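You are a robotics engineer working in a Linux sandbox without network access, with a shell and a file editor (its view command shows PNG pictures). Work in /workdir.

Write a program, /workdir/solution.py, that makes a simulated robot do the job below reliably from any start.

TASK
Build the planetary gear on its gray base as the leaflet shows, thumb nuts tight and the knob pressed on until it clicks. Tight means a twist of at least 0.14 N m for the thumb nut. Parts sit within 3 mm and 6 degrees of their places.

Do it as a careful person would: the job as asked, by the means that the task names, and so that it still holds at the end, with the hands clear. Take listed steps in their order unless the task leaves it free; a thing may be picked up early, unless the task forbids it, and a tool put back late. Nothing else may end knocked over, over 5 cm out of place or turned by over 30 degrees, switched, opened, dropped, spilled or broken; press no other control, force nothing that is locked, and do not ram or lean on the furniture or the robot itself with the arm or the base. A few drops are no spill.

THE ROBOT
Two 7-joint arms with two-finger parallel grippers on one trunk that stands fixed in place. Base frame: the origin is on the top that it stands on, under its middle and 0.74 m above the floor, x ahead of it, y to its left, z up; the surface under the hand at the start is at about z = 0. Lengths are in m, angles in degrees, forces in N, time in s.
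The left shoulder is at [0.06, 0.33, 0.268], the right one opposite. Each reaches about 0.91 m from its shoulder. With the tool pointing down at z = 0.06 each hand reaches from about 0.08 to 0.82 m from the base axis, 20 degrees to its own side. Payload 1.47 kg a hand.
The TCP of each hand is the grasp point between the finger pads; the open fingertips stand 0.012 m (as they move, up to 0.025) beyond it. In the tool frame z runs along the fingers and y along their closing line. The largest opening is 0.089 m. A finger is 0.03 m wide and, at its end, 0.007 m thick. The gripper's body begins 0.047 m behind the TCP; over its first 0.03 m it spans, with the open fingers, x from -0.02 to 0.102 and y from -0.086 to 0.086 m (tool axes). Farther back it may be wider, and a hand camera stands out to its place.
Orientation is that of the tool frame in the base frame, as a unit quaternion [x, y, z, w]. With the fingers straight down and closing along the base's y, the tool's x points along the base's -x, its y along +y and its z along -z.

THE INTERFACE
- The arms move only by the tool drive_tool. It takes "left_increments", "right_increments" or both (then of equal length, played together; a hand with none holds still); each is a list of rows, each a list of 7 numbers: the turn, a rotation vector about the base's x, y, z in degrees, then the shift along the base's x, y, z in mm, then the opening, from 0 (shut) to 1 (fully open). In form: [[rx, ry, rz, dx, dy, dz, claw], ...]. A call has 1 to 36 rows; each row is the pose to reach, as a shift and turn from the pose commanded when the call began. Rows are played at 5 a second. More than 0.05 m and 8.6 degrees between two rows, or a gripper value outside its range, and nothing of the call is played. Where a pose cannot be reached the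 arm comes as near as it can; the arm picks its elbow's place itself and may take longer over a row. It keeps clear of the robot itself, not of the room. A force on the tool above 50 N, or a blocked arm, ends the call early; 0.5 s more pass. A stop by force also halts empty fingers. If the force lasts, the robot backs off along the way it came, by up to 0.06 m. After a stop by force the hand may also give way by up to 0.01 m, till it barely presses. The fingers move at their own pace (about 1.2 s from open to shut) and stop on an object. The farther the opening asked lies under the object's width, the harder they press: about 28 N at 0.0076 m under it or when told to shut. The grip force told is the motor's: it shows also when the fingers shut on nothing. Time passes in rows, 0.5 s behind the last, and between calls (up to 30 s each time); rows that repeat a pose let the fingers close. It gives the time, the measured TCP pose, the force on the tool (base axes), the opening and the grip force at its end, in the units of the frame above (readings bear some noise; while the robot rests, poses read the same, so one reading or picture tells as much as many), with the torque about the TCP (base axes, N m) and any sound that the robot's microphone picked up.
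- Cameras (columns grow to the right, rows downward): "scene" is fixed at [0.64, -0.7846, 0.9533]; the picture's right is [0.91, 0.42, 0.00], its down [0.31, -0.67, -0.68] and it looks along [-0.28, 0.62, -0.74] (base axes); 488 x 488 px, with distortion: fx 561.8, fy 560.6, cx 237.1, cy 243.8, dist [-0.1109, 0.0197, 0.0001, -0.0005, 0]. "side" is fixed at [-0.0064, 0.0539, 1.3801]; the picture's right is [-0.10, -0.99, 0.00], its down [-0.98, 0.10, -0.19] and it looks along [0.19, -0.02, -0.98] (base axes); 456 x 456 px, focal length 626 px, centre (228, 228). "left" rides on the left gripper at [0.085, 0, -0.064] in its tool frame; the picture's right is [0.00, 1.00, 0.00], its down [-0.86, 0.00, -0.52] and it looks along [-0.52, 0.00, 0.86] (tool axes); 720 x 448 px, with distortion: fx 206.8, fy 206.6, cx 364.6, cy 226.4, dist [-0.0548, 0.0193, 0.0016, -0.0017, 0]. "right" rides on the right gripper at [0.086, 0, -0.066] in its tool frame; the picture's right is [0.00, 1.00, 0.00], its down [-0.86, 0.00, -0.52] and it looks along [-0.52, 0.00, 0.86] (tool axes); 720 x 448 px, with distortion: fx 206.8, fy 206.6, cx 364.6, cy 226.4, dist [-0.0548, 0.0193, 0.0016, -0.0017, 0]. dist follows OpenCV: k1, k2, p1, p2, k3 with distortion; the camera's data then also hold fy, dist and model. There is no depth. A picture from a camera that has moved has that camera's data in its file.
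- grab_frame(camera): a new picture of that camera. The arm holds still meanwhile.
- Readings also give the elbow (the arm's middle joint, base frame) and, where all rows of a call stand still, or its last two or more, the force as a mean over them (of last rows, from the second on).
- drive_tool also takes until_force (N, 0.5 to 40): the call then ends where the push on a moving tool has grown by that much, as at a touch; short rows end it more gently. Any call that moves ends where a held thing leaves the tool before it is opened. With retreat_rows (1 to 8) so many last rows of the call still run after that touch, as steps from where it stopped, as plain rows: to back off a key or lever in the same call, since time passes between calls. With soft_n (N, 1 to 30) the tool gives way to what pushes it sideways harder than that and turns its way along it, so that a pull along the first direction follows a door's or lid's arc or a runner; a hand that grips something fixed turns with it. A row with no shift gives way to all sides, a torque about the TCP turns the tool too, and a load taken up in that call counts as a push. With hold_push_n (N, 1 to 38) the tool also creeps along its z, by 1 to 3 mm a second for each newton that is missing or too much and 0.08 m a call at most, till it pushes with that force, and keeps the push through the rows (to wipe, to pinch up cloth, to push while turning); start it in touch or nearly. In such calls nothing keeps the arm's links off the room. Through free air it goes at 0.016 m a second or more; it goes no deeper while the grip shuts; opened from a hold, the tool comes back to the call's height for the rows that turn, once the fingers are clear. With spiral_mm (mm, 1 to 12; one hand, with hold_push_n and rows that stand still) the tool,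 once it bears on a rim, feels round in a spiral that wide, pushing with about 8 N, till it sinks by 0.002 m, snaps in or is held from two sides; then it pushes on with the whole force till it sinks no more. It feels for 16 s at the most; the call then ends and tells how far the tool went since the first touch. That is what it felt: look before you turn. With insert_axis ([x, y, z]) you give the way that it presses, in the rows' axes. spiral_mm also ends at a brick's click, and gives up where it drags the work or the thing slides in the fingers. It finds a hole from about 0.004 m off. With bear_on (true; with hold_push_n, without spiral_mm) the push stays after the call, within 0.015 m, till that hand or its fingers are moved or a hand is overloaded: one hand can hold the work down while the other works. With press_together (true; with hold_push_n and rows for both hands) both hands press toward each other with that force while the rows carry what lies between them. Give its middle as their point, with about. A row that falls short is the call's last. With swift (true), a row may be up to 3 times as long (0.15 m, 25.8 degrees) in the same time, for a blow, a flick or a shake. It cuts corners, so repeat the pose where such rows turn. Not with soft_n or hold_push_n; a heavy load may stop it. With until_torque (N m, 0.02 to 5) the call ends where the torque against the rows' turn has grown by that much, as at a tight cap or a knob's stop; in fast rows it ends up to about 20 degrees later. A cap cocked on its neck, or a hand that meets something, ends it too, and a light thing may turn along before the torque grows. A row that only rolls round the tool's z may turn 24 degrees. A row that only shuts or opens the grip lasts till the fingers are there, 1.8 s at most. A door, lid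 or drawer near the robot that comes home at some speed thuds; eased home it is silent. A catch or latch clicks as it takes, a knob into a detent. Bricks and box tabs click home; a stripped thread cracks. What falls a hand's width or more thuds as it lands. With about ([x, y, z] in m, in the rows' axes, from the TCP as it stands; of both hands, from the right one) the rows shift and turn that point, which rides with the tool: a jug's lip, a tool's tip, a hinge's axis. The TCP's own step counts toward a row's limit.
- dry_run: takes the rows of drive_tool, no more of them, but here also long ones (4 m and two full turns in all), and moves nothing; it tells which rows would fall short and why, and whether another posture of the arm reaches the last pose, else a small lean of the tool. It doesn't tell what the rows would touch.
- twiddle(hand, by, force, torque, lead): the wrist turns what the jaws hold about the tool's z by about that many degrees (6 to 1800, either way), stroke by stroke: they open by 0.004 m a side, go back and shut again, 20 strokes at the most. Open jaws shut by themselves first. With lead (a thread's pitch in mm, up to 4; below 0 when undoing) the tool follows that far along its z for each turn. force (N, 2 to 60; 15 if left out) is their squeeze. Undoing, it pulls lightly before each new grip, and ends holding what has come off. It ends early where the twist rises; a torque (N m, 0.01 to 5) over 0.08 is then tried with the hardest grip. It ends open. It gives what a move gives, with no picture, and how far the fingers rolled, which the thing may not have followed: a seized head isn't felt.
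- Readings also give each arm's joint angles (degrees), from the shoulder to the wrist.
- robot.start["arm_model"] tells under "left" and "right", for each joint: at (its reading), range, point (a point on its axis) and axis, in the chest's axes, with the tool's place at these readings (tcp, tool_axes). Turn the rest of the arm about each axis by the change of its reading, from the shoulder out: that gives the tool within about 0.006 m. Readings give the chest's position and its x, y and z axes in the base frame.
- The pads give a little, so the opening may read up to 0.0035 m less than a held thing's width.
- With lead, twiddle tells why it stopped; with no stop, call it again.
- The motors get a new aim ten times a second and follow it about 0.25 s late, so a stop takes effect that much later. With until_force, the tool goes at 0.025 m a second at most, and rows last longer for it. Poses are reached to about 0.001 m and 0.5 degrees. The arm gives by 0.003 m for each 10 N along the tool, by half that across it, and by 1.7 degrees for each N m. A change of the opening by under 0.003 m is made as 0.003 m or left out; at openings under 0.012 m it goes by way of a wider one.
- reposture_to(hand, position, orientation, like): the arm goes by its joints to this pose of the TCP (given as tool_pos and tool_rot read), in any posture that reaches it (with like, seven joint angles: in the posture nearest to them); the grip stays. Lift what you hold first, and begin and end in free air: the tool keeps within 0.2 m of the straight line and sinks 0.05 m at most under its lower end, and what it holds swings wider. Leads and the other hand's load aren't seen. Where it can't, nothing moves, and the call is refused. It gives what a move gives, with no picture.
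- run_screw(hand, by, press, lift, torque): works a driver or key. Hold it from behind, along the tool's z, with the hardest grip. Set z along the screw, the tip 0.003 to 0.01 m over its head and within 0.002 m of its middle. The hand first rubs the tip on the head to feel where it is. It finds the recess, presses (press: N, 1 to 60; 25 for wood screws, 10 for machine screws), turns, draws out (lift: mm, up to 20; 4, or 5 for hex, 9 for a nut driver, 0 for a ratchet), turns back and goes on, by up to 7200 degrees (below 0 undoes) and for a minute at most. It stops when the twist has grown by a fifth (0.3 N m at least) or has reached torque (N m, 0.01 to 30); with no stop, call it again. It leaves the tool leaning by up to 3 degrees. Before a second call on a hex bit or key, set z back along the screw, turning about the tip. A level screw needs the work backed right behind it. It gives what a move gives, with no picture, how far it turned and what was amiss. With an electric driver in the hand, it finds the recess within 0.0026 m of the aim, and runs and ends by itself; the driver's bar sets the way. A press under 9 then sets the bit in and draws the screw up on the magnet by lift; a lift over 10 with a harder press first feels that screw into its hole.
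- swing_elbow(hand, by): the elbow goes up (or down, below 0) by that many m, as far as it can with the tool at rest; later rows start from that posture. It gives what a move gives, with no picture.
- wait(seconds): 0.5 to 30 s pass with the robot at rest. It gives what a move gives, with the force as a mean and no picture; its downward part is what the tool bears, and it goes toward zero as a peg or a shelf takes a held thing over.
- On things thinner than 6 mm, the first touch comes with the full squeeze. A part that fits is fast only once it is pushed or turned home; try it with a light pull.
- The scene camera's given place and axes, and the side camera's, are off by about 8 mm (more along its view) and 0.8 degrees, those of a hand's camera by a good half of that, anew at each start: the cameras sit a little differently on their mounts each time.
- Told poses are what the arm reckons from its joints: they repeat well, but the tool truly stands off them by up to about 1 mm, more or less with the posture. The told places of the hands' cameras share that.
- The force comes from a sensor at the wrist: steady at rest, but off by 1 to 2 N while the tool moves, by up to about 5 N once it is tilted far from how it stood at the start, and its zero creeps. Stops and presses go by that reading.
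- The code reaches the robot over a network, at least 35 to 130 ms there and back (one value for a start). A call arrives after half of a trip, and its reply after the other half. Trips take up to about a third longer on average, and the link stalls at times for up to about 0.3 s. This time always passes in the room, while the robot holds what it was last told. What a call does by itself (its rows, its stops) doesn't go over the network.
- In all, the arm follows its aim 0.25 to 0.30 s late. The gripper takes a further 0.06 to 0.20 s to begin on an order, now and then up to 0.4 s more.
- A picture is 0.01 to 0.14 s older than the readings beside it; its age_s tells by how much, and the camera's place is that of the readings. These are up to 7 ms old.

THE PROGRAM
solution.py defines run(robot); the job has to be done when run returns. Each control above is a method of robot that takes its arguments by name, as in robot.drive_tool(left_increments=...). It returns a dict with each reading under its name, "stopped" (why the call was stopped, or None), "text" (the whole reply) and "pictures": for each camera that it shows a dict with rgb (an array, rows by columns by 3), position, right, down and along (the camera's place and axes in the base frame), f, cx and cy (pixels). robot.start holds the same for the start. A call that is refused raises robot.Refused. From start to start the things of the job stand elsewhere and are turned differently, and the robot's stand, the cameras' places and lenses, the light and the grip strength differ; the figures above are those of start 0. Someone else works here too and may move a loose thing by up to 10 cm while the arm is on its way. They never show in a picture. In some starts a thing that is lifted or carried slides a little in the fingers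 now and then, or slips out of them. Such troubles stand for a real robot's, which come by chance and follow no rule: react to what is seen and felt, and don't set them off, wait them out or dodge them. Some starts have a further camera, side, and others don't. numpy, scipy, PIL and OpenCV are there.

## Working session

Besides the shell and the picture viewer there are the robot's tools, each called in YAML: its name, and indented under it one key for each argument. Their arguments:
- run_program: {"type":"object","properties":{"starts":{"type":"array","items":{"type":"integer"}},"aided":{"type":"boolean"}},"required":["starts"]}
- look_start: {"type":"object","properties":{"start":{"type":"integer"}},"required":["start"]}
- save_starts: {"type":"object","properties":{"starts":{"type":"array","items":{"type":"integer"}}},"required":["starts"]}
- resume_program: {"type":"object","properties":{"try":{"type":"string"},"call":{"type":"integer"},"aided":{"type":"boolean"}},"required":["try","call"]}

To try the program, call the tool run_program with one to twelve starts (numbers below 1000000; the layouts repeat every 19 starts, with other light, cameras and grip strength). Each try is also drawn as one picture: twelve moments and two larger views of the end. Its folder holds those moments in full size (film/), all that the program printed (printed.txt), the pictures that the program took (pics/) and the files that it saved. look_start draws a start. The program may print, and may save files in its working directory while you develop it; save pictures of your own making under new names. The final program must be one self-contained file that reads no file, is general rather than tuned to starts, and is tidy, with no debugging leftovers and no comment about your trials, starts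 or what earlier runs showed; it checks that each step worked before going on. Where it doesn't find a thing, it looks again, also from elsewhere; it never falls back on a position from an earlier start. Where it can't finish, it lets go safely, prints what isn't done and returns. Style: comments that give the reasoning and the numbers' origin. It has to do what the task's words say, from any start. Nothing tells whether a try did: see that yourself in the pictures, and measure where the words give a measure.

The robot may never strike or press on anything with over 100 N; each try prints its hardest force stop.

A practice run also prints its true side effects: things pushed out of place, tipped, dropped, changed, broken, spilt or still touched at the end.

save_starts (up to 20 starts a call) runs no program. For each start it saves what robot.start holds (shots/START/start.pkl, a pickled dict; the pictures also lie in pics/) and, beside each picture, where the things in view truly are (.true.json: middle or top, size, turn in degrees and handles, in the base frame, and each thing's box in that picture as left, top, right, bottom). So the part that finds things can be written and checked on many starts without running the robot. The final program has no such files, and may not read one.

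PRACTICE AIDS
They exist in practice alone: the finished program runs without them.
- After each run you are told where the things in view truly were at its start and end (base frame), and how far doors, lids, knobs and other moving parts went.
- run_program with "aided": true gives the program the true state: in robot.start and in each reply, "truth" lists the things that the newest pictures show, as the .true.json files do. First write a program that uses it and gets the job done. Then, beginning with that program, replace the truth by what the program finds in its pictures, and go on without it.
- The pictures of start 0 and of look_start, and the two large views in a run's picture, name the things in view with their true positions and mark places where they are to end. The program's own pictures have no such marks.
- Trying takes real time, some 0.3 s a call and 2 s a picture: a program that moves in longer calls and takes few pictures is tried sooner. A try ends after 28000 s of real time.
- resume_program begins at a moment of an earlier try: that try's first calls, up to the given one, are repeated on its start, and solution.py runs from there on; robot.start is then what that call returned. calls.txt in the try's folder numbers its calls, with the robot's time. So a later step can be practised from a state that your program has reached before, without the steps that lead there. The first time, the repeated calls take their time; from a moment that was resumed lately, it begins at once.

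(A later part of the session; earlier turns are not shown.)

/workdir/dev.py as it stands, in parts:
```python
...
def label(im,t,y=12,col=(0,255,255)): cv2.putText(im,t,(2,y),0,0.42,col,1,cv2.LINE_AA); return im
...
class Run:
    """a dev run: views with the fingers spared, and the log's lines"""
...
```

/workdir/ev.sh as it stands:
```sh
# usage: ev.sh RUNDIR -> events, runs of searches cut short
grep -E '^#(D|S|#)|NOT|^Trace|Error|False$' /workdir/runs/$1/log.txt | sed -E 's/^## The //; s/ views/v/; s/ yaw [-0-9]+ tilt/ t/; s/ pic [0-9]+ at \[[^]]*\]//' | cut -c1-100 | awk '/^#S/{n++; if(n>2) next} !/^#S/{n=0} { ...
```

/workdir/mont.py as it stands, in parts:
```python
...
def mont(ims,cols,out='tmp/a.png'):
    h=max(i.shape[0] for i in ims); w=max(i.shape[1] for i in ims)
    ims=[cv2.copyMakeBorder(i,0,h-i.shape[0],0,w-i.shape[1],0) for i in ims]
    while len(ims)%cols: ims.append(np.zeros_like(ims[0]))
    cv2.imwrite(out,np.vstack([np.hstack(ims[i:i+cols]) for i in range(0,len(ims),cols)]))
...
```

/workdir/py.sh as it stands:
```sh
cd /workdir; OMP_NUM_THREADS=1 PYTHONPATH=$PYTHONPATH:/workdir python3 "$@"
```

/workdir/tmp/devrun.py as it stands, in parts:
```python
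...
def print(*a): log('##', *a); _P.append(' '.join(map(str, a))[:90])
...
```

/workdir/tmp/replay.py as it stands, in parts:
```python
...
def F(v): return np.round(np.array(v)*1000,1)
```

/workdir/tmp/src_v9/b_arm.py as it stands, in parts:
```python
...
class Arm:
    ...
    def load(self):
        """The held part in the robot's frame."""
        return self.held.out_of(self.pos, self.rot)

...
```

run_program:
  starts: [100,101,103,105,110,115]
  aided: true

```text
start 100: the program ran to its end; ended at 497 s after 292 calls; force stops 0; side effects: none; picture: runs/055_start100/film.png
truly, at the start (base frame, m): ball bearing middle [0.064, 0.073, 0.006], turned -24.0 degrees; planet pin middle [0.379, 0.111, 0.029], turned -90.0 degrees; flanged bushing middle [0.321, 0.078, 0.01], turned 19.0 degrees; planet gear middle [0.262, 0.142, 0.01], turned 41.0 degrees; tall spacer middle [0.505, 0.335, 0.013], turned -178.0 degrees; planet pin middle [0.379, 0.071, 0.029], turned -90.0 degrees; flanged bushing middle [0.421, -0.118, 0.01], turned 167.0 degrees; planet gear middle [0.286, -0.099, 0.01], turned -35.0 degrees; tall spacer middle [0.111, 0.135, 0.013], turned -108.0 degrees; planet pin middle [0.379, 0.031, 0.029], turned -90.0 degrees; flanged bushing middle [0.278, 0.019, 0.01], turned -56.0 degrees; planet gear middle [0.46, 0.009, 0.01], turned -155.0 degrees; tall spacer middle [0.494, -0.097, 0.013], turned 135.0 degrees; sun gear middle [0.496, 0.262, 0.032], turned 91.0 degrees; ring gear middle [0.215, 0.519, 0.009], turned 77.0 degrees; carrier plate middle [0.394, 0.472, 0.009], turned -143.0 degrees
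truly, at the end (base frame, m): ball bearing middle [0.315, 0.28, 0.017], turned -77.0 degrees; planet pin middle [0.298, 0.251, 0.029], turned -107.0 degrees; flanged bushing middle [0.321, 0.078, 0.01], turned 19.0 degrees; planet gear middle [0.262, 0.142, 0.01], turned 41.0 degrees; tall spacer middle [0.505, 0.335, 0.013], turned -178.0 degrees; planet pin middle [0.298, 0.309, 0.029], turned 19.0 degrees; flanged bushing middle [0.421, -0.118, 0.01], turned 167.0 degrees; planet gear middle [0.286, -0.099, 0.01], turned -35.0 degrees; tall spacer middle [0.111, 0.135, 0.013], turned -108.0 degrees; planet pin middle [0.349, 0.28, 0.029], turned -102.0 degrees; flanged bushing middle [0.278, 0.019, 0.01], turned -56.0 degrees; planet gear middle [0.46, 0.009, 0.01], turned -155.0 degrees; tall spacer middle [0.494, -0.097, 0.013], turned 135.0 degrees; sun gear middle [0.496, 0.262, 0.032], turned 91.0 degrees; ring gear middle [0.215, 0.519, 0.009], turned 77.0 degrees; carrier plate middle [0.394, 0.472, 0.009], turned -143.0 degrees
The pin: it slipped out of the fingers.
The pin: it slipped out of the fingers.
The pin: it slipped out of the fingers.
The planetary gear is built.

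start 101: the program ran to its end; ended at 1272 s after 648 calls; force stops 0; side effects: none; picture: runs/055_start101/film.png
truly, at the start (base frame, m): ball bearing middle [0.166, -0.012, 0.006], turned -12.0 degrees; planet pin middle [0.388, -0.1, 0.029], turned -89.0 degrees; flanged bushing middle [0.184, -0.194, 0.01], turned -141.0 degrees; planet gear middle [0.355, -0.366, 0.01], turned -10.0 degrees; tall spacer middle [0.459, -0.06, 0.013], turned 114.0 degrees; planet pin middle [0.389, -0.14, 0.029], turned -89.0 degrees; flanged bushing middle [0.516, -0.098, 0.01], turned -174.0 degrees; planet gear middle [0.163, -0.084, 0.01], turned -8.0 degrees; tall spacer middle [0.325, -0.116, 0.013], turned 112.0 degrees; planet pin middle [0.39, -0.18, 0.029], turned -89.0 degrees; flanged bushing middle [0.211, 0.119, 0.01], turned -154.0 degrees; planet gear middle [0.417, -0.368, 0.01], turned 6.0 degrees; tall spacer middle [0.473, -0.162, 0.013], turned -134.0 degrees; sun gear middle [0.161, -0.285, 0.032], turned -23.0 degrees; ring gear middle [0.236, 0.268, 0.009], turned 102.0 degrees; carrier plate middle [0.408, 0.311, 0.009], turned -141.0 degrees
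truly, at the end (base frame, m): ball bearing middle [0.315, 0.03, 0.017], turned 4.0 degrees; planet pin middle [0.328, 0.284, 0.004], turned 85.0 degrees; flanged bushing middle [0.184, -0.194, 0.01], turned -141.0 degrees; planet gear middle [0.355, -0.366, 0.01], turned -10.0 degrees; tall spacer middle [0.459, -0.06, 0.013], turned 114.0 degrees; planet pin middle [0.298, 0.059, 0.029], turned -51.0 degrees; flanged bushing middle [0.516, -0.098, 0.01], turned -174.0 degrees; planet gear middle [0.163, -0.084, 0.01], turned -8.0 degrees; tall spacer middle [0.325, -0.116, 0.013], turned 112.0 degrees; planet pin middle [0.349, 0.03, 0.029], turned -56.0 degrees; flanged bushing middle [0.211, 0.119, 0.01], turned -154.0 degrees; planet gear middle [0.417, -0.368, 0.01], turned 6.0 degrees; tall spacer middle [0.473, -0.162, 0.013], turned -134.0 degrees; sun gear middle [0.106, -0.172, 0.012], turned 45.0 degrees; ring gear middle [0.236, 0.268, 0.009], turned 102.0 degrees; carrier plate middle [0.408, 0.311, 0.009], turned -141.0 degrees
The pin: it is no longer where it was seen.
The pin: no hand can get at it.
The pin: no hand can get at it.
The pin: it is no longer where it was seen.
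The pin: the fingers didn't get down beside it.
Stopped: the pin could not be built in. Not done: pin

start 103: the program ran to its end; ended at 587 s after 312 calls; force stops 0; side effects: none; picture: runs/055_start103/film.png
truly, at the start (base frame, m): ball bearing middle [0.535, -0.263, 0.006], turned -120.0 degrees; planet pin middle [0.326, -0.082, 0.029], turned -79.0 degrees; flanged bushing middle [0.068, -0.119, 0.01], turned 24.0 degrees; planet gear middle [0.183, 0.183, 0.01], turned -71.0 degrees; tall spacer middle [0.141, -0.207, 0.013], turned -14.0 degrees; planet pin middle [0.334, -0.121, 0.029], turned -79.0 degrees; flanged bushing middle [0.507, -0.022, 0.01], turned -45.0 degrees; planet gear middle [0.398, -0.282, 0.01], turned 131.0 degrees; tall spacer middle [0.174, -0.274, 0.013], turned 23.0 degrees; planet pin middle [0.341, -0.16, 0.029], turned -79.0 degrees; flanged bushing middle [0.095, -0.04, 0.01], turned -11.0 degrees; tall spacer middle [0.456, 0.097, 0.013], turned -81.0 degrees; sun gear middle [0.233, -0.186, 0.032], turned -1.0 degrees; ring gear middle [0.266, 0.377, 0.009], turned -126.0 degrees; carrier plate middle [0.463, 0.388, 0.009], turned -154.0 degrees; thumb nut middle [0.412, 0.193, 0.011], turned -161.0 degrees
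truly, at the end (base frame, m): ball bearing middle [0.315, 0.08, 0.017], turned -59.0 degrees; planet pin middle [0.298, 0.051, 0.029], turned -154.0 degrees; flanged bushing middle [0.068, -0.119, 0.01], turned 24.0 degrees; planet gear middle [0.183, 0.183, 0.01], turned -71.0 degrees; tall spacer middle [0.141, -0.207, 0.013], turned -14.0 degrees; planet pin middle [0.298, 0.109, 0.029], turned -42.0 degrees; flanged bushing middle [0.507, -0.022, 0.01], turned -45.0 degrees; planet gear middle [0.398, -0.282, 0.01], turned 131.0 degrees; tall spacer middle [0.174, -0.274, 0.013], turned 23.0 degrees; planet pin middle [0.349, 0.08, 0.029], turned -93.0 degrees; flanged bushing middle [0.095, -0.04, 0.01], turned -11.0 degrees; planet gear middle [0.085, 0.074, 0.01], turned 121.0 degrees; tall spacer middle [0.456, 0.097, 0.013], turned -81.0 degrees; sun gear middle [0.233, -0.186, 0.032], turned -1.0 degrees; ring gear middle [0.266, 0.377, 0.009], turned -126.0 degrees; carrier plate middle [0.463, 0.388, 0.009], turned -154.0 degrees
The bearing: the base seems to have moved.
The pin: it slipped out of the fingers.
The pin: it slipped out of the fingers.
The pin: it slipped out of the fingers.
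The planetary gear is built.

start 105: the program ran to its end; ended at 538 s after 290 calls; force stops 0; side effects: none; picture: runs/055_start105/film.png
truly, at the start (base frame, m): ball bearing middle [0.479, -0.084, 0.006], turned -148.0 degrees; planet pin middle [0.37, -0.023, 0.029], turned -78.0 degrees; flanged bushing middle [0.307, -0.062, 0.01], turned -76.0 degrees; planet gear middle [0.45, 0.155, 0.01], turned 82.0 degrees; tall spacer middle [0.271, -0.123, 0.013], turned -125.0 degrees; planet pin middle [0.378, -0.063, 0.029], turned -78.0 degrees; flanged bushing middle [0.521, 0.028, 0.01], turned -17.0 degrees; planet gear middle [0.151, 0.03, 0.01], turned -107.0 degrees; tall spacer middle [0.285, -0.23, 0.013], turned -165.0 degrees; planet pin middle [0.386, -0.102, 0.029], turned -78.0 degrees; flanged bushing middle [0.212, 0.017, 0.01], turned -157.0 degrees; planet gear middle [0.218, -0.139, 0.01], turned 164.0 degrees; tall spacer middle [0.607, -0.142, 0.013], turned -94.0 degrees; sun gear middle [0.44, -0.247, 0.032], turned 138.0 degrees; ring gear middle [0.299, 0.434, 0.009], turned -50.0 degrees; carrier plate middle [0.483, 0.469, 0.009], turned 130.0 degrees
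truly, at the end (base frame, m): ball bearing middle [0.315, 0.18, 0.017], turned -105.0 degrees; planet pin middle [0.298, 0.151, 0.029], turned -12.0 degrees; flanged bushing middle [0.306, -0.062, 0.01], turned -76.0 degrees; planet gear middle [0.45, 0.155, 0.01], turned 82.0 degrees; tall spacer middle [0.271, -0.123, 0.013], turned -125.0 degrees; planet pin middle [0.298, 0.209, 0.029], turned -34.0 degrees; flanged bushing middle [0.521, 0.028, 0.01], turned -17.0 degrees; planet gear middle [0.151, 0.03, 0.01], turned -107.0 degrees; tall spacer middle [0.285, -0.23, 0.013], turned -165.0 degrees; planet pin middle [0.349, 0.18, 0.029], turned 105.0 degrees; flanged bushing middle [0.212, 0.017, 0.01], turned -157.0 degrees; planet gear middle [0.218, -0.139, 0.01], turned 164.0 degrees; tall spacer middle [0.607, -0.142, 0.013], turned -94.0 degrees; sun gear middle [0.44, -0.247, 0.032], turned 138.0 degrees; ring gear middle [0.299, 0.434, 0.009], turned -50.0 degrees; carrier plate middle [0.483, 0.469, 0.009], turned 130.0 degrees
The pin: it slipped out of the fingers.
The pin: it is no longer where it was seen.
The pin: it slipped out of the fingers.
The pin: it slipped out of the fingers.
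The planetary gear is built.

start 110: the program ran to its end; ended at 653 s after 354 calls; force stops 0; side effects: none; picture: runs/055_start110/film.png
truly, at the start (base frame, m): ball bearing middle [0.591, -0.079, 0.006], turned 93.0 degrees; planet pin middle [0.382, 0.043, 0.029], turned -87.0 degrees; flanged bushing middle [0.453, -0.117, 0.01], turned 81.0 degrees; planet gear middle [0.203, -0.23, 0.01], turned -122.0 degrees; tall spacer middle [0.49, -0.164, 0.013], turned 109.0 degrees; planet pin middle [0.384, 0.003, 0.029], turned -87.0 degrees; flanged bushing middle [0.256, -0.02, 0.01], turned 36.0 degrees; planet gear middle [0.305, 0.045, 0.01], turned -74.0 degrees; tall spacer middle [0.496, 0.27, 0.013], turned 56.0 degrees; planet pin middle [0.386, -0.037, 0.029], turned -87.0 degrees; flanged bushing middle [0.338, -0.167, 0.01], turned -56.0 degrees; planet gear middle [0.165, 0.208, 0.01], turned 107.0 degrees; tall spacer middle [0.45, 0.092, 0.013], turned -160.0 degrees; sun gear middle [0.281, -0.126, 0.032], turned -15.0 degrees; ring gear middle [0.268, 0.454, 0.009], turned 76.0 degrees; carrier plate middle [0.444, 0.381, 0.009], turned -118.0 degrees
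truly, at the end (base frame, m): ball bearing middle [0.315, 0.18, 0.017], turned 136.0 degrees; planet pin middle [0.298, 0.151, 0.029], turned 28.0 degrees; flanged bushing middle [0.453, -0.117, 0.01], turned 81.0 degrees; planet gear middle [0.202, -0.23, 0.01], turned -122.0 degrees; tall spacer middle [0.49, -0.164, 0.013], turned 109.0 degrees; planet pin middle [0.298, 0.209, 0.029], turned 158.0 degrees; flanged bushing middle [0.256, -0.02, 0.01], turned 36.0 degrees; planet gear middle [0.305, 0.045, 0.01], turned -74.0 degrees; tall spacer middle [0.496, 0.27, 0.013], turned 56.0 degrees; planet pin middle [0.349, 0.18, 0.029], turned -169.0 degrees; flanged bushing middle [0.338, -0.167, 0.01], turned -56.0 degrees; planet gear middle [0.165, 0.208, 0.01], turned 107.0 degrees; tall spacer middle [0.45, 0.092, 0.013], turned -160.0 degrees; sun gear middle [0.304, -0.079, 0.013], turned -30.0 degrees; ring gear middle [0.268, 0.454, 0.009], turned 76.0 degrees; carrier plate middle [0.444, 0.381, 0.009], turned -118.0 degrees
The pin: it slipped out of the fingers.
The pin: it slipped out of the fingers.
The pin: the fingers didn't get down beside it.
The pin: it is no longer where it was seen.
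The pin: it slipped out of the fingers.
The planetary gear is built.

start 115: the program ran to its end; ended at 556 s after 342 calls; force stops 0; side effects: none; picture: runs/055_start115/film.png
truly, at the start (base frame, m): ball bearing middle [0.169, -0.196, 0.006], turned -162.0 degrees; planet pin middle [0.444, -0.038, 0.029], turned -97.0 degrees; flanged bushing middle [0.601, -0.182, 0.01], turned -174.0 degrees; planet gear middle [0.168, 0.082, 0.01], turned -143.0 degrees; tall spacer middle [0.449, 0.093, 0.013], turned -167.0 degrees; planet pin middle [0.439, -0.078, 0.029], turned -97.0 degrees; flanged bushing middle [0.511, -0.26, 0.01], turned 134.0 degrees; planet gear middle [0.222, -0.079, 0.01], turned -172.0 degrees; tall spacer middle [0.303, -0.152, 0.013], turned -143.0 degrees; planet pin middle [0.434, -0.117, 0.029], turned -97.0 degrees; flanged bushing middle [0.53, -0.155, 0.01], turned 12.0 degrees; planet gear middle [0.254, -0.21, 0.01], turned -80.0 degrees; tall spacer middle [0.436, 0.058, 0.013], turned -38.0 degrees; sun gear middle [0.341, -0.249, 0.032], turned -133.0 degrees; ring gear middle [0.226, 0.355, 0.009], turned 109.0 degrees; carrier plate middle [0.407, 0.433, 0.009], turned 66.0 degrees
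truly, at the end (base frame, m): ball bearing middle [0.315, 0.08, 0.017], turned -56.0 degrees; planet pin middle [0.298, 0.051, 0.029], turned -95.0 degrees; flanged bushing middle [0.601, -0.182, 0.01], turned -174.0 degrees; planet gear middle [0.168, 0.082, 0.01], turned -143.0 degrees; tall spacer middle [0.449, 0.093, 0.013], turned -167.0 degrees; planet pin middle [0.298, 0.109, 0.029], turned -131.0 degrees; flanged bushing middle [0.511, -0.26, 0.01], turned 134.0 degrees; planet gear middle [0.222, -0.079, 0.01], turned -172.0 degrees; tall spacer middle [0.303, -0.152, 0.013], turned -143.0 degrees; planet pin middle [0.349, 0.08, 0.029], turned -108.0 degrees; flanged bushing middle [0.53, -0.155, 0.01], turned 12.0 degrees; planet gear middle [0.254, -0.21, 0.01], turned -80.0 degrees; tall spacer middle [0.436, 0.058, 0.013], turned -38.0 degrees; sun gear middle [0.341, -0.249, 0.032], turned -133.0 degrees; ring gear middle [0.226, 0.355, 0.009], turned 109.0 degrees; carrier plate middle [0.407, 0.433, 0.009], turned 66.0 degrees
The pin: it slipped out of the fingers.
The pin: it slipped out of the fingers.
The pin: it slipped out of the fingers.
The planetary gear is built.
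```

```bash
cd /workdir; for s in 101 105 110; do echo == $s; sh ev.sh 055_start$s 60; done
```

```text
== 101
#D pin base [292.7 -22.9 125.1]
pin: it slipped out of the fingers.
#S pin 4v 5s [299.8 -67.0 4.0] tilt 90 m0.72 TRUE [0.2 2.0 -0.0] t 90
#S pin 4v 4s [466.9 76.9 4.0] tilt 90 m0.77 TRUE [0.1 1.1 0.0] t 90
#D pin rack [419.0 -198.8 124.7]
pin: it slipped out of the fingers.
#S pin 4v 4s [418.3 -197.9 23.0] tilt 0 m0.66 TRUE [-0.3 -0.1 -0.0] t 0
#D pin edge [294.1 113.6 124.8]
pin: it slipped out of the fingers.
#S pin 4v 8s [277.8 207.9 29.5] tilt 25 m0.23 TRUE [50.2 76.1 -25.5] t 90
#S pin 4v 8s [297.4 50.0 40.6] tilt 3 m0.21 TRUE [0.6 9.0 -11.6] t 0
pin: it is no longer where it was seen.
#S pin 4v 4s [176.5 -88.0 19.3] tilt 81 m0.19 TRUE [121.5 147.0 9.7] t 0
#S pin 4v 7s [298.7 0.9 40.3] tilt 3 m0.19 TRUE [-0.7 58.1 -11.3] t 0
pin: no hand can get at it.
#S pin 4v 4s [18.8 -288.8 7.0] tilt 81 m0.29 TRUE [279.2 347.8 22.0] t 0
#S pin 4v 7s [372.9 110.0 15.4] tilt 22 m0.23 TRUE [-23.9 -80.0 13.6] t 0
pin: no hand can get at it.
#S pin 4v 4s [98.3 -159.7 8.5] tilt 108 m0.50 TRUE [199.7 218.7 20.5] t 0
pin: it is no longer where it was seen.
#S pin 4v 4s [100.9 -164.2 8.8] tilt 108 m0.29 TRUE [197.1 223.2 20.2] t 0
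#S pin 4v 4s [103.6 -167.8 11.5] tilt 108 m0.40 TRUE [194.4 226.8 17.5] t 0
pin: the fingers didn't get down beside it.
#S pin 4v 4s [104.9 -170.5 4.0] tilt 90 m0.29 TRUE [193.1 229.5 25.0] t 0
#S pin 4v 4s [106.7 -170.7 11.5] tilt 108 m0.30 TRUE [191.3 229.7 17.5] t 0
## Stopped: the pin could not be built in. Not done: pin
== 105
#D pin thing [357.3 -96.2 125.0]
pin: it slipped out of the fingers.
#S pin 4v 4s [318.3 -73.0 4.0] tilt 90 m0.72 TRUE [1.7 -0.0 -0.0] t 90
pin: it is no longer where it was seen.
#S pin 4v 5s [424.9 346.5 4.0] tilt 90 m0.66 TRUE [2.1 0.5 -0.0] t 90
#D pin rack [353.4 -33.8 124.9]
pin: it slipped out of the fingers.
#S pin 4v 5s [347.1 -28.7 43.3] tilt 1 m0.64 TRUE [1.9 -0.3 -0.3] t 0
#D pin base [360.7 165.6 125.2]
pin: it slipped out of the fingers.
#S pin 4v 8s [360.0 165.5 40.9] tilt 0 m0.65 TRUE [2.0 -0.5 0.1] t 0
planetary gear is built.
== 110
#D pin thing [227.0 -226.1 124.8]
pin: it slipped out of the fingers.
#S pin 4v 4s [264.7 -125.5 4.0] tilt 90 m0.53 TRUE [-0.7 0.5 -0.0] t 90
pin: it slipped out of the fingers.
#S pin 4v 4s [263.1 -124.3 4.0] tilt 90 m0.73 TRUE [0.9 -1.7 0.0] t 90
pin: it slipped out of the fingers.
#S pin 4v 5s [263.7 -126.4 4.0] tilt 90 m0.81 TRUE [0.3 -1.6 0.0] t 90
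#S pin 4v 5s [201.4 -115.8 4.0] tilt 90 m0.78 TRUE [-0.4 -2.2 0.0] t 90
#D pin thing [144.4 29.7 125.0]
pin: it slipped out of the fingers.
#S pin 4v 5s [122.6 51.2 4.0] tilt 90 m0.75 TRUE [-0.6 -2.2 -0.0] t 90
pin: the fingers didn't get down beside it.
#S pin 4v 5s [123.2 50.5 4.0] tilt 90 m0.73 TRUE [-1.2 -1.5 0.0] t 90
pin: it is no longer where it was seen.
#S pin 4v 5s [33.0 71.5 4.0] tilt 90 m0.73 TRUE [-2.0 -0.5 -0.0] t 90
#D pin edge [300.4 278.1 125.2]
pin: it slipped out of the fingers.
#S pin 4v 4s [282.1 274.2 4.0] tilt 90 m0.77 TRUE [-0.1 -0.2 0.0] t 90
planetary gear is built.
```

```bash
cd /workdir; grep -nE '^#(D|S|#|F)' runs/055_start101/log.txt | sed -n '12,70p' | sed -E 's/ TRUE.*//; s/ views/v/' | cut -c1-130
```

```text
196:#S pin pic 53 at [395 -197] 4v 4s [418.3 -197.9 23.0] tilt 0 m0.66
197:#F pin pin[418 -198]66 pin[387 -102]0
220:#F pin pin[387 -102]0
234:#D pin edge [294.1 113.6 124.8]
236:## The pin: it slipped out of the fingers.
245:#S pin pic 63 at [286 91] 4v 8s [277.8 207.9 29.5] tilt 25 m0.23
284:#S pin pic 80 at [315 29] 4v 8s [297.4 50.0 40.6] tilt 3 m0.21
294:#S pin pic 84 at [185 -381] 4v 5s [98.5 -284.1 7.2] tilt 99 m0.23
303:#S pin pic 88 at [345 -381] 4v 5s [412.7 -360.5 22.0] tilt 90 m0.18
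312:#S pin pic 92 at [500 -381] 4v 5s [621.2 -500.0 4.0] tilt 90 m0.26
325:#S pin pic 96 at [630 -321] 4v 4s [525.9 -460.3 16.1] tilt 54 m0.17
336:#S pin pic 100 at [500 -161] 4v 5s [576.2 -210.9 26.9] tilt 26 m0.22
345:#S pin pic 104 at [345 -161] 4v 6s [351.1 -348.0 19.0] tilt 90 m0.20
354:#S pin pic 108 at [185 -161] 4v 4s [165.0 -266.6 23.0] tilt 0 m0.36
355:#F pin pin[165 -267]36
365:## The pin: it is no longer where it was seen.
377:#S pin pic 114 at [165 -267] 4v 4s [176.5 -88.0 19.3] tilt 81 m0.19
415:#S pin pic 131 at [315 29] 4v 7s [298.7 0.9 40.3] tilt 3 m0.19
425:#S pin pic 135 at [185 -381] 4v 4s [99.7 -286.9 10.9] tilt 108 m0.24
434:#S pin pic 139 at [100 -287] 4v 4s [34.1 -283.1 23.0] tilt 0 m0.34
435:#F pin pin[34 -283]34
436:## The pin: no hand can get at it.
479:#S pin pic 156 at [34 -283] 4v 4s [18.8 -288.8 7.0] tilt 81 m0.29
491:#S pin pic 160 at [315 29] 4v 7s [372.9 110.0 15.4] tilt 22 m0.23
501:#S pin pic 164 at [185 -381] 4v 4s [101.8 -287.8 7.8] tilt 99 m0.25
510:#S pin pic 168 at [102 -288] 4v 4s [35.8 -282.3 23.0] tilt 0 m0.33
511:#F pin pin[36 -282]33
512:## The pin: no hand can get at it.
559:#S pin pic 185 at [36 -282] 4v 4s [98.3 -159.7 8.5] tilt 108 m0.50
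560:#F pin pin[107 -180]50
570:## The pin: it is no longer where it was seen.
582:#S pin pic 190 at [98 -160] 4v 4s [100.9 -164.2 8.8] tilt 108 m0.29
629:#S pin pic 207 at [36 -282] 4v 4s [103.6 -167.8 11.5] tilt 108 m0.40
630:#F pin pin[115 -187]40
642:## The pin: the fingers didn't get down beside it.
655:#S pin pic 212 at [104 -168] 4v 4s [104.9 -170.5 4.0] tilt 90 m0.29
702:#S pin pic 229 at [36 -282] 4v 4s [106.7 -170.7 11.5] tilt 108 m0.30
703:## Stopped: the pin could not be built in. Not done: pin
```

View /workdir/runs/055_start101/film.png

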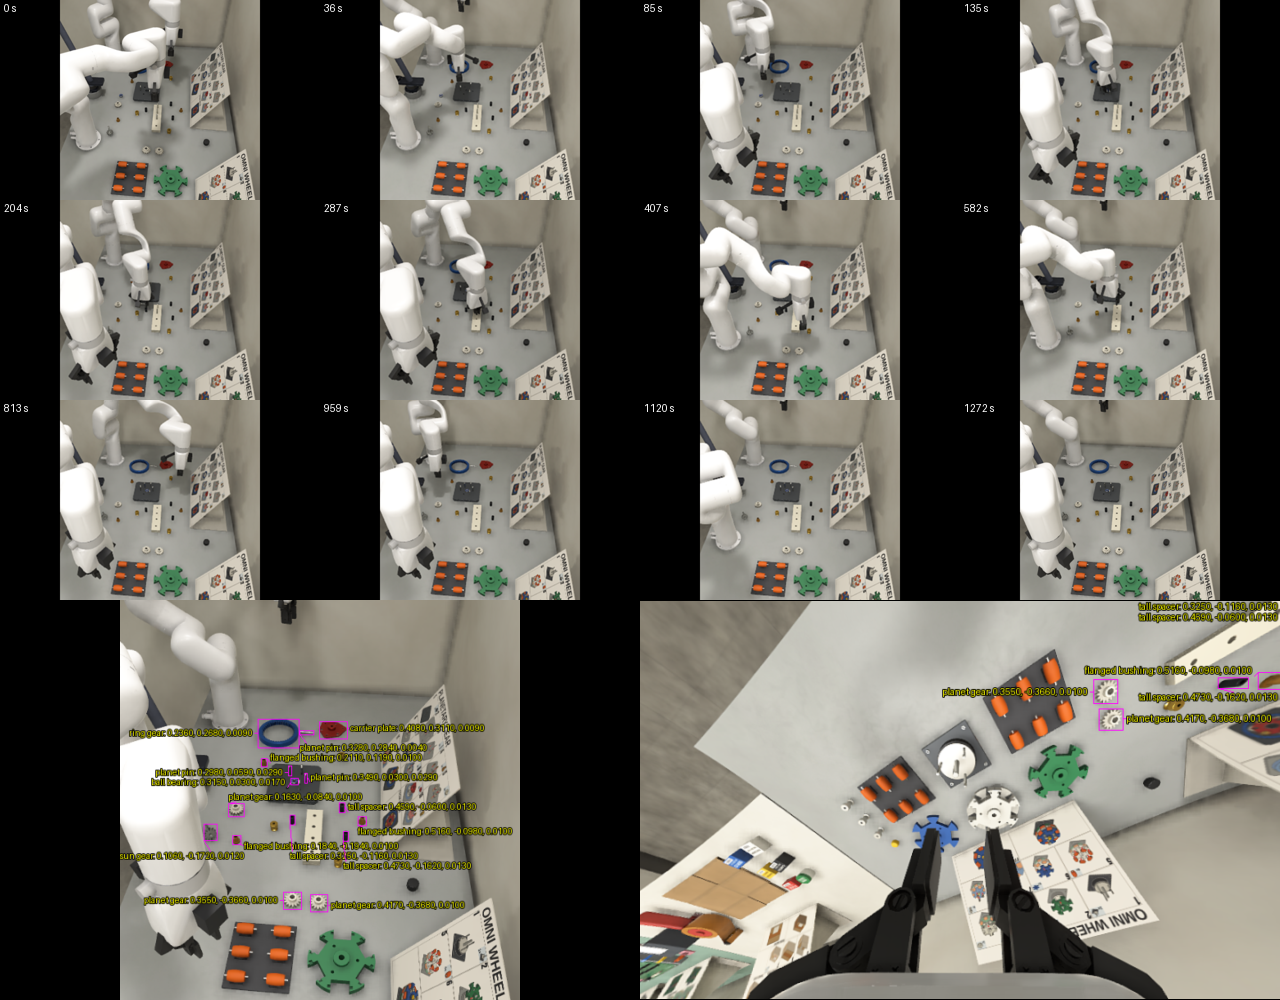

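```bash
cd /workdir; sed -n '354,377p;434,450p' runs/055_start101/log.txt | cut -c1-150; cat > tmp/t63.py <<'E'
from replay import *
for f in sorted(glob.glob('runs/055_start101/search*.pkl'))+sorted(glob.glob('runs/055_start110/search*.pkl')):
    d=pickle.load(open(f,'rb'))
    s=[(F(t['centre']).round().tolist(),round(t['tilt'])) for t in d['truth'] if t['name']=='sun gear']
    if s: print(f[-22:],s,[F(p).round().tolist() for n,p,q in d['things'] if n=='sun gear'])
E
sh py.sh tmp/t63.py
```

```text
#S pin pic 108 at [185 -161] 4 views 4s [165.0 -266.6 23.0] tilt 0 m0.36 TRUE [184.0 296.6 6.0] yaw 0 tilt 0
#F pin pin[165 -267]36
 313 repo r 622 [269.7 -670.9 379.8] y-33.6 F[-0.1 0.4 0.0] T[-0.06 -0.01 0.00] g88.7   
   REFUSED reposture_to it found no way there; nothing moved left [167.1 -258.6 140.0]
   REFUSED reposture_to it found no way there; nothing moved left [166.6 -260.6 140.0]
 314 repo r 628 [164.6 -258.2 140.1] y89.8 F[-0.3 -0.2 0.2] T[0.06 -0.03 0.04] g88.7   
 315 driv r 630 [164.7 -258.1 140.1] y89.8 F[-0.6 0.0 0.4] T[0.06 -0.06 0.07] g21.6   
   dry every row is in reach
 316 pic#109 right
 317 driv r 634 [164.9 -258.6 89.3] y89.8 F[-0.5 -0.5 0.6] T[0.14 -0.06 0.06] g21.6 {'until_force': 5}  
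 318 pic#110 right
## The pin: it is no longer where it was seen.
 319 driv r 636 [164.9 -258.6 89.3] y89.8 F[-0.8 -0.1 0.4] T[0.09 -0.08 0.08] g28.8   
 320 driv r 638 [164.8 -258.5 135.0] y89.9 F[-0.8 -0.4 0.3] T[0.10 -0.08 0.08] g28.8   
 321 driv r 638 [164.8 -258.6 139.9] y89.8 F[-0.5 0.0 0.1] T[0.05 -0.07 0.07] g28.8   
 322 repo r 640 [244.3 -219.2 140.1] y76.2 F[-0.2 0.4 0.0] T[-0.06 -0.02 0.00] g28.8   
 323 pic#111 right
 324 repo r 642 [244.0 -219.0 139.7] y166.1 F[-0.4 0.0 0.3] T[0.00 -0.07 0.01] g28.8   
 325 pic#112 right
 326 repo r 645 [243.9 -218.7 139.4] y-103.9 F[0.0 -0.1 0.2] T[0.02 0.00 0.00] g28.8   
 327 pic#113 right
 328 repo r 648 [243.9 -218.5 139.6] y-13.8 F[-0.2 0.0 0.4] T[-0.01 -0.03 0.01] g28.8   
 329 pic#114 right
#S pin pic 114 at [165 -267] 4 views 4s [176.5 -88.0 19.3] tilt 81 m0.19 TRUE [121.5 147.0 9.7] yaw 0 tilt 0
#S pin pic 139 at [100 -287] 4 views 4s [34.1 -283.1 23.0] tilt 0 m0.34 TRUE [263.9 342.1 6.0] yaw 0 tilt 0
#F pin pin[34 -283]34
## The pin: no hand can get at it.
 384 repo r 772 [259.3 -411.0 150.4] y-0.1 F[0.2 0.1 -0.1] T[-0.01 0.04 0.02] g28.8   
 385 pic#140 right
 386 repo r 774 [344.3 -381.2 149.7] y0.0 F[-0.1 0.1 -0.1] T[-0.01 -0.01 0.01] g28.8   
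 387 pic#141 right
 388 repo r 775 [500.4 -381.1 150.1] y15.1 F[0.2 0.3 0.3] T[-0.03 0.01 0.03] g28.8   
 389 pic#142 right
 390 repo r 778 [629.9 -321.8 149.6] y14.9 F[0.3 0.2 0.3] T[-0.04 0.06 0.01] g28.8   
 391 pic#143 right
 392 repo r 780 [415.8 -320.1 149.8] y15.4 F[0.2 0.2 0.2] T[-0.02 0.02 0.02] g28.8   
 393 repo r 787 [415.7 -160.7 150.3] y4.2 F[0.0 0.1 0.3] T[-0.02 0.00 0.01] g28.8   
 394 repo r 789 [499.7 -160.6 149.7] y0.3 F[-0.1 0.1 0.0] T[0.00 -0.01 0.03] g28.8   
 395 pic#144 right
 396 repo r 792 [345.9 -160.8 150.0] y-0.0 F[0.2 -0.1 0.1] T[0.01 0.03 0.02] g28.8   
 397 pic#145 right
start101/search039.pkl [([161.0, -285.0, 32.0], 0)] [[162.0, -285.0, 0.0]]
start101/search044.pkl [([161.0, -285.0, 32.0], 0)] [[162.0, -285.0, 0.0]]
start101/search053.pkl [([161.0, -285.0, 32.0], 0)] [[162.0, -285.0, 0.0]]
start101/search063.pkl [([161.0, -285.0, 32.0], 0)] [[162.0, -285.0, 0.0]]
start101/search080.pkl [([161.0, -285.0, 32.0], 0)] [[162.0, -286.0, 0.0]]
start101/search084.pkl [([161.0, -285.0, 32.0], 0)] [[162.0, -286.0, 0.0]]
start101/search088.pkl [([161.0, -285.0, 32.0], 0)] [[162.0, -286.0, 0.0]]
start101/search092.pkl [([161.0, -285.0, 32.0], 0)] [[162.0, -286.0, 0.0]]
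start101/search096.pkl [([161.0, -285.0, 32.0], 0)] [[162.0, -286.0, 0.0]]
start101/search100.pkl [([161.0, -285.0, 32.0], 0)] [[162.0, -286.0, 0.0]]
start101/search104.pkl [([161.0, -285.0, 32.0], 0)] [[162.0, -286.0, 0.0]]
start101/search108.pkl [([161.0, -285.0, 32.0], 0)] [[162.0, -286.0, 0.0]]
start101/search114.pkl [([104.0, -172.0, 13.0], 106)] [[162.0, -284.0, 0.0]]
start101/search131.pkl [([104.0, -172.0, 13.0], 106)] []
start101/search135.pkl [([104.0, -172.0, 13.0], 106)] []
start101/search139.pkl [([104.0, -172.0, 13.0], 106)] []
start101/search156.pkl [([104.0, -172.0, 13.0], 106)] []
start101/search160.pkl [([104.0, -172.0, 13.0], 106)] []
start101/search164.pkl [([104.0, -172.0, 13.0], 106)] []
start101/search168.pkl [([104.0, -172.0, 13.0], 106)] []
start101/search185.pkl [([104.0, -172.0, 13.0], 106)] []
start101/search190.pkl [([104.0, -172.0, 13.0], 106)] []
start101/search207.pkl [([104.0, -172.0, 13.0], 106)] []
start101/search212.pkl [([106.0, -172.0, 12.0], 106)] []
start101/search229.pkl [([106.0, -172.0, 12.0], 106)] []
start110/search043.pkl [([281.0, -126.0, 32.0], 0)] [[282.0, -123.0, 0.0]]
start110/search048.pkl [([281.0, -126.0, 32.0], 0)] [[282.0, -123.0, 0.0]]
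start110/search053.pkl [([281.0, -126.0, 32.0], 0)] [[282.0, -123.0, 0.0]]
start110/search058.pkl [([304.0, -79.0, 13.0], 106)] [[282.0, -123.0, 0.0]]
start110/search067.pkl [([304.0, -79.0, 13.0], 106)] [[282.0, -123.0, 0.0]]
start110/search072.pkl [([304.0, -79.0, 13.0], 106)] [[282.0, -123.0, 0.0]]
start110/search077.pkl [([304.0, -79.0, 13.0], 106)] [[282.0, -123.0, 0.0]]
start110/search089.pkl [([304.0, -79.0, 13.0], 106)] []
```

```bash
cd /workdir; sed -n '345,353p' runs/055_start101/log.txt | cut -c1-120; cat > tmp/t64.py <<'E'
from replay import *
r=Run('runs/055_start101'); ims=[label(cv2.resize(cv2.imread(r.fs[n-1]),(600,373)),str(n)) for n in (108,109,110,111)]
mont(ims,2)
E
sh py.sh tmp/t64.py; grep -n -A12 'search053\|pic 53 ' runs/055_start110/log.txt | head -5;  awk '/#S pin pic 53/,/#S pin pic 58/' runs/055_start110/log.txt | cut -c1-150
```

```text
#S pin pic 104 at [345 -161] 4 views 6s [351.1 -348.0 19.0] tilt 90 m0.20 TRUE [-2.1 378.0 10.0] yaw 0 tilt 0
 305 repo r 602 [187.7 -157.0 139.9] y98.4 F[0.0 0.1 0.1] T[-0.01 0.00 0.01] g88.7   
 306 pic#105 right
 307 repo r 604 [187.8 -157.0 140.0] y-171.4 F[0.1 -0.2 0.0] T[0.03 0.02 0.01] g88.7   
 308 pic#106 right
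 309 repo r 607 [187.7 -157.1 139.8] y-81.4 F[0.2 -0.1 0.0] T[0.03 0.03 0.02] g88.7   
 310 pic#107 right
 311 repo r 610 [187.4 -157.0 139.6] y8.5 F[0.3 0.0 -0.1] T[-0.01 0.05 0.00] g88.7   
 312 pic#108 right
185:#S pin pic 53 at [242 -112] 4 views 5s [263.7 -126.4 4.0] tilt 90 m0.81 TRUE [0.3 -1.6 0.0] yaw 0 tilt 90
186-#F pin pin[284 -138]81 pin[384 4]0 pin[382 44]0
187- 163 repo l 298 [269.8 521.7 379.8] y17.2 F[0.2 0.2 -0.4] T[-0.01 0.02 0.00] g8.0   
188- 164 repo r 301 [242.5 -114.4 139.5] y150.0 F[-0.1 0.3 -0.3] T[-0.03 -0.01 0.01] g88.8   
189- 165 driv r 303 [242.7 -114.6 139.6] y150.0 F[0.0 0.2 -0.3] T[-0.02 -0.01 0.00] g22.0   
#S pin pic 53 at [242 -112] 4 views 5s [263.7 -126.4 4.0] tilt 90 m0.81 TRUE [0.3 -1.6 0.0] yaw 0 tilt 90
#F pin pin[284 -138]81 pin[384 4]0 pin[382 44]0
 163 repo l 298 [269.8 521.7 379.8] y17.2 F[0.2 0.2 -0.4] T[-0.01 0.02 0.00] g8.0   
 164 repo r 301 [242.5 -114.4 139.5] y150.0 F[-0.1 0.3 -0.3] T[-0.03 -0.01 0.01] g88.8   
 165 driv r 303 [242.7 -114.6 139.6] y150.0 F[0.0 0.2 -0.3] T[-0.02 -0.01 0.00] g22.0   
   dry every row is in reach
 166 driv r 308 [243.2 -114.7 47.9] y150.0 F[-0.1 0.2 -0.6] T[-0.02 -0.03 0.01] g22.0 {'until_force': 5}  
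 167 pic#54 right
 168 driv r 311 [243.1 -114.5 26.0] y150.0 F[0.1 0.2 -0.1] T[-0.02 0.00 0.01] g22.0 {'until_force': 4}  
 169 driv r 313 [243.2 -114.5 26.0] y150.0 F[0.0 0.3 -0.2] T[-0.04 0.00 0.00] g8.0   
 170 driv r 315 [243.2 -113.9 46.9] y150.0 F[-0.2 -0.2 -0.6] T[0.02 -0.02 0.00] g8.0 {'until_force': 9}  
 171 driv r 317 [242.8 -114.4 159.7] y150.0 F[-0.1 0.2 -0.8] T[-0.02 -0.01 0.00] g8.0   
 172 repo r 319 [200.2 -93.2 159.8] y90.2 F[0.0 0.2 -0.4] T[-0.02 -0.01 0.01] g8.0   
 173 driv r 321 [199.5 -93.7 56.2] y89.7 F[-0.2 0.0 -0.7] T[0.00 -0.04 0.01] g8.0   
 174 driv r 325 [200.4 -93.1 25.4] y90.2 F[-0.1 0.2 -0.6] T[-0.02 -0.02 0.00] g8.0 {'until_force': 2} STOP the force on the tool changed by as much as
 175 driv r 327 [200.4 -93.1 25.3] y90.2 F[-0.1 0.2 -0.5] T[-0.02 -0.01 0.01] g14.8   
 176 driv r 328 [200.2 -93.0 71.6] y90.2 F[0.1 0.2 -0.5] T[-0.01 0.01 0.01] g14.8   
 177 driv r 330 [200.0 -93.8 140.7] y90.2 F[-0.1 0.2 -0.2] T[-0.03 -0.01 0.00] g14.8   
 178 repo r 332 [270.2 -519.4 380.1] y-16.9 F[-0.3 0.3 -0.5] T[-0.04 -0.04 0.01] g14.8   
   REFUSED reposture_to it found no way there; nothing moved left [200.4 -116.8 140.0]
 179 repo l 339 [200.2 -116.7 140.3] y-12.6 F[0.0 0.0 -0.4] T[0.02 -0.01 0.00] g8.0   
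 180 pic#55 left
 181 repo l 341 [200.5 -116.7 140.0] y62.7 F[-0.1 0.4 -0.2] T[-0.03 -0.02 0.00] g8.0   
 182 pic#56 left
 183 repo l 344 [200.0 -116.7 140.0] y152.7 F[0.1 0.4 -0.4] T[-0.03 0.01 0.01] g8.0   
 184 pic#57 left
 185 repo l 347 [200.7 -116.9 139.9] y-117.6 F[-0.2 0.0 -0.2] T[0.04 -0.03 0.00] g8.0   
 186 pic#58 left
#S pin pic 58 at [200 -117] 4 views 5s [201.4 -115.8 4.0] tilt 90 m0.78 TRUE [-0.4 -2.2 0.0] yaw 0 tilt 90
```

View /workdir/tmp/a.png

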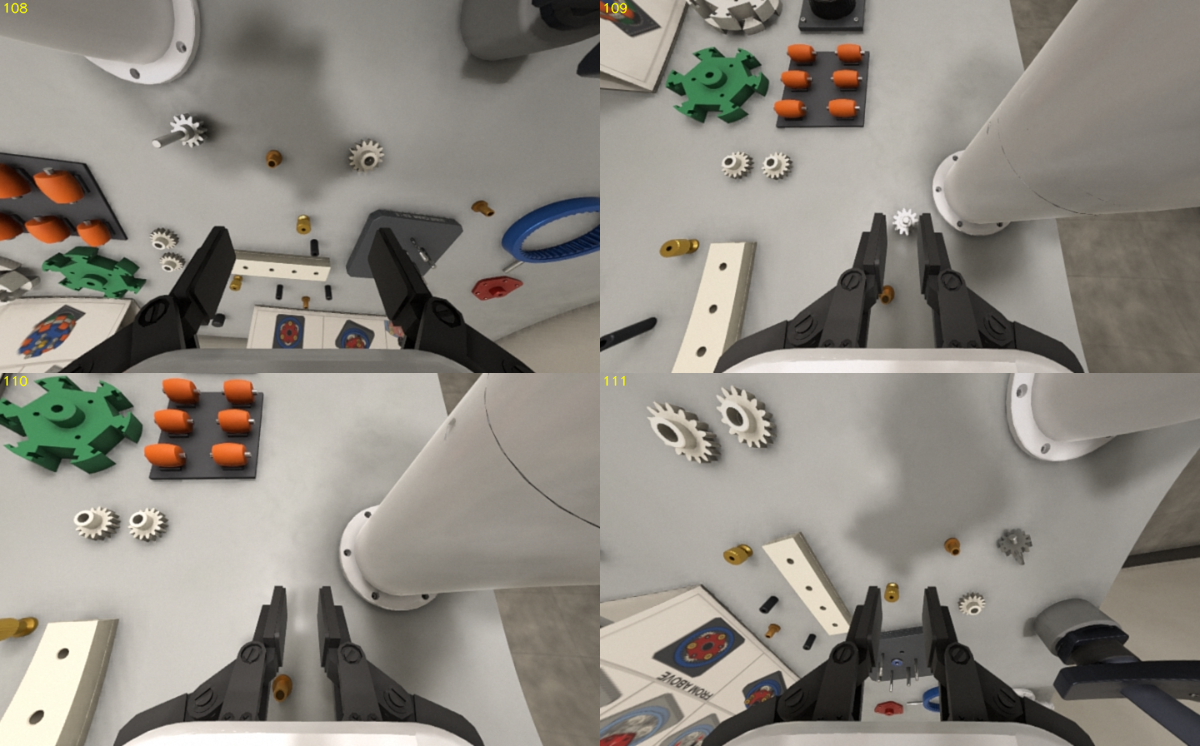

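```bash
cd /workdir; awk '/#D pin thing/,/#D pin rack/' runs/055_start105/log.txt | grep -v 'pic#' | cut -c1-140 | head -50
```

```text
#D pin thing [357.3 -96.2 125.0]
 118 driv l 190 [333.7 -97.7 155.2] y124.9 F[0.0 0.4 0.3] T[-0.04 -0.01 -0.01] g0.0   
## The pin: it slipped out of the fingers.
 119 repo l 194 [333.5 -97.7 139.9] y-12.3 F[0.3 0.2 0.3] T[-0.02 0.04 0.01] g0.0   
 121 repo l 197 [333.7 -98.1 139.8] y77.7 F[0.1 0.1 0.3] T[-0.01 0.01 0.00] g0.0   
 123 repo l 199 [333.9 -98.0 140.3] y167.8 F[0.1 0.2 0.3] T[-0.03 0.02 0.01] g0.0   
 125 repo l 202 [333.6 -97.4 140.5] y-102.5 F[-0.1 0.3 0.2] T[-0.04 -0.01 0.00] g0.0   
#S pin pic 44 at [334 -98] 4 views 4s [318.3 -73.0 4.0] tilt 90 m0.72 TRUE [1.7 -0.0 -0.0] yaw 0 tilt 90
#F pin pin[315 -96]72 pin[376 -63]0 pin[368 -24]0
 127 repo l 209 [313.7 -98.7 140.3] y-99.1 F[-0.1 0.7 0.4] T[0.02 0.00 -0.06] g0.0   
 128 driv l 210 [313.7 -98.3 139.9] y-99.0 F[0.0 0.5 0.4] T[0.03 0.01 -0.03] g22.1   
   dry every row is in reach
 129 driv l 215 [314.7 -98.2 49.3] y-99.0 F[0.3 0.6 0.4] T[0.01 0.03 0.01] g22.1 {'until_force': 5}  
 131 driv l 219 [314.0 -98.6 28.2] y-99.0 F[0.2 0.2 0.3] T[0.07 0.02 0.00] g22.1 {'until_force': 4}  
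 132 driv l 220 [314.0 -98.5 28.3] y-98.9 F[0.1 0.2 0.5] T[0.07 0.02 0.00] g7.9   
 133 driv l 222 [313.9 -97.9 48.0] y-99.0 F[0.5 0.7 0.3] T[0.00 0.05 0.02] g7.9 {'until_force': 9}  
 134 driv l 224 [313.1 -98.2 159.7] y-99.0 F[0.1 0.9 0.0] T[0.01 0.02 -0.03] g7.9   
 135 repo l 229 [367.3 168.1 160.3] y150.4 F[-0.2 -0.2 0.0] T[0.08 -0.05 -0.08] g7.9   
 136 driv l 230 [368.3 168.5 96.7] y150.1 F[0.1 0.4 0.0] T[-0.01 0.00 -0.04] g7.9   
#H pin pic 46 took [0.0 0.0 0.0] TRUE [-0.3 0.3 0.2] yaw 0 tilt 180
#B True
 138 driv l 233 [368.1 168.3 70.2] y149.9 F[0.1 0.1 0.3] T[0.01 -0.02 -0.04] g7.9 {'until_force': 4}  
 139 driv l 234 [369.0 167.8 66.3] y150.4 F[0.2 0.2 0.9] T[0.03 0.03 -0.03] g7.9 {'until_force': 8} STOP the force on the tool changed by as
#H pin pic 47 took [0.0 0.0 0.0] TRUE [-0.8 1.1 0.5] yaw 0 tilt 176
 141 driv l 252 [371.1 166.3 60.6] y151.7 F[1.7 0.6 6.4] T[0.13 0.06 -0.09] g7.9 {'hold_push_n': 8, 'spiral_mm': 2, 'insert_axis': [0, 0, -1
#H pin pic 48 took [0.1 0.1 7.4] TRUE [-0.8 2.0 6.3] yaw 0 tilt 170
 143 driv l 253 [368.9 166.9 61.1] y150.9 F[0.5 0.3 1.6] T[0.05 -0.07 -0.08] g7.9   
 144 driv l 254 [371.0 166.1 61.9] y150.2 F[0.0 0.0 0.3] T[0.03 -0.04 -0.06] g7.9   
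 145 driv l 256 [372.5 165.7 60.0] y150.2 F[0.1 0.0 1.4] T[0.05 -0.02 -0.06] g7.9 {'until_force': 8} STOP the force on the tool changed by a
#H pin pic 49 took [0.0 0.0 0.0] TRUE [-1.4 1.1 -1.6] yaw 0 tilt 167
 147 driv l 273 [373.0 165.6 53.6] y150.4 F[0.3 -0.5 6.4] T[0.10 0.09 -0.06] g7.9 {'hold_push_n': 8, 'spiral_mm': 3, 'insert_axis': [0, 0, -
#H pin pic 50 took [0.0 0.0 0.0] TRUE [-0.9 1.2 4.7] yaw 0 tilt 163
 149 driv l 274 [372.0 166.8 54.4] y151.3 F[-0.6 0.2 0.0] T[0.03 -0.08 -0.06] g7.9   
 150 driv l 275 [372.5 165.3 55.7] y150.3 F[-0.2 0.2 0.1] T[0.03 -0.05 -0.05] g7.9   
 151 driv l 277 [374.5 164.9 53.0] y150.3 F[0.2 -0.8 0.4] T[0.11 -0.03 -0.09] g7.7 {'until_force': 8} STOP the force on the tool changed by 
#H pin pic 51 took [-0.0 -0.0 8.8] TRUE [-1.5 0.9 5.5] yaw 0 tilt 159
 153 driv l 294 [371.0 167.3 46.8] y153.6 F[-2.3 -2.2 8.6] T[0.06 0.13 -0.02] g7.7 {'hold_push_n': 8, 'spiral_mm': 4, 'insert_axis': [0, 0, 
#H pin pic 52 took [-0.0 -0.1 6.0] TRUE [-0.3 0.8 -0.2] yaw 0 tilt 136
 155 driv l 297 [371.5 168.5 64.0] y153.5 F[-0.2 -0.2 0.4] T[0.05 -0.07 -0.08] g7.7 {'until_force': 9}  
 156 driv l 298 [371.7 168.4 157.0] y153.5 F[-0.4 0.0 0.0] T[0.04 -0.07 -0.08] g7.7   
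 157 repo l 300 [440.8 352.0 159.7] y-150.2 F[-0.2 -0.1 0.3] T[0.03 -0.08 -0.06] g7.7   
 158 driv l 302 [441.4 351.9 60.5] y-150.1 F[-0.3 -0.2 0.1] T[0.04 -0.10 -0.06] g7.7   
 159 driv l 306 [441.4 352.7 28.7] y-149.6 F[-0.1 0.1 1.3] T[0.03 -0.08 -0.05] g7.7 {'until_force': 2} STOP the force on the tool changed by
 160 driv l 307 [441.4 352.8 29.0] y-149.6 F[-0.5 0.5 1.7] T[0.05 -0.11 -0.04] g14.9   
 161 driv l 309 [441.2 352.4 73.9] y-149.6 F[0.0 0.0 0.2] T[0.00 -0.04 -0.07] g14.9   
 162 driv l 310 [441.0 352.3 139.8] y-149.5 F[-0.2 0.0 0.5] T[0.03 -0.09 -0.05] g14.9   
 163 repo l 314 [313.3 180.3 140.3] y14.4 F[0.2 0.1 0.0] T[-0.01 0.01 0.01] g14.9   
 165 repo l 317 [313.3 180.2 139.8] y104.4 F[0.1 0.0 0.6] T[0.02 0.01 0.00] g14.9   
 167 repo l 319 [312.7 179.9 139.7] y-165.6 F[-0.2 0.3 0.3] T[-0.03 -0.03 0.00] g14.9   
 169 repo l 322 [312.9 180.3 139.5] y-75.6 F[-0.1 0.3 0.5] T[-0.03 -0.02 0.01] g14.9   
```

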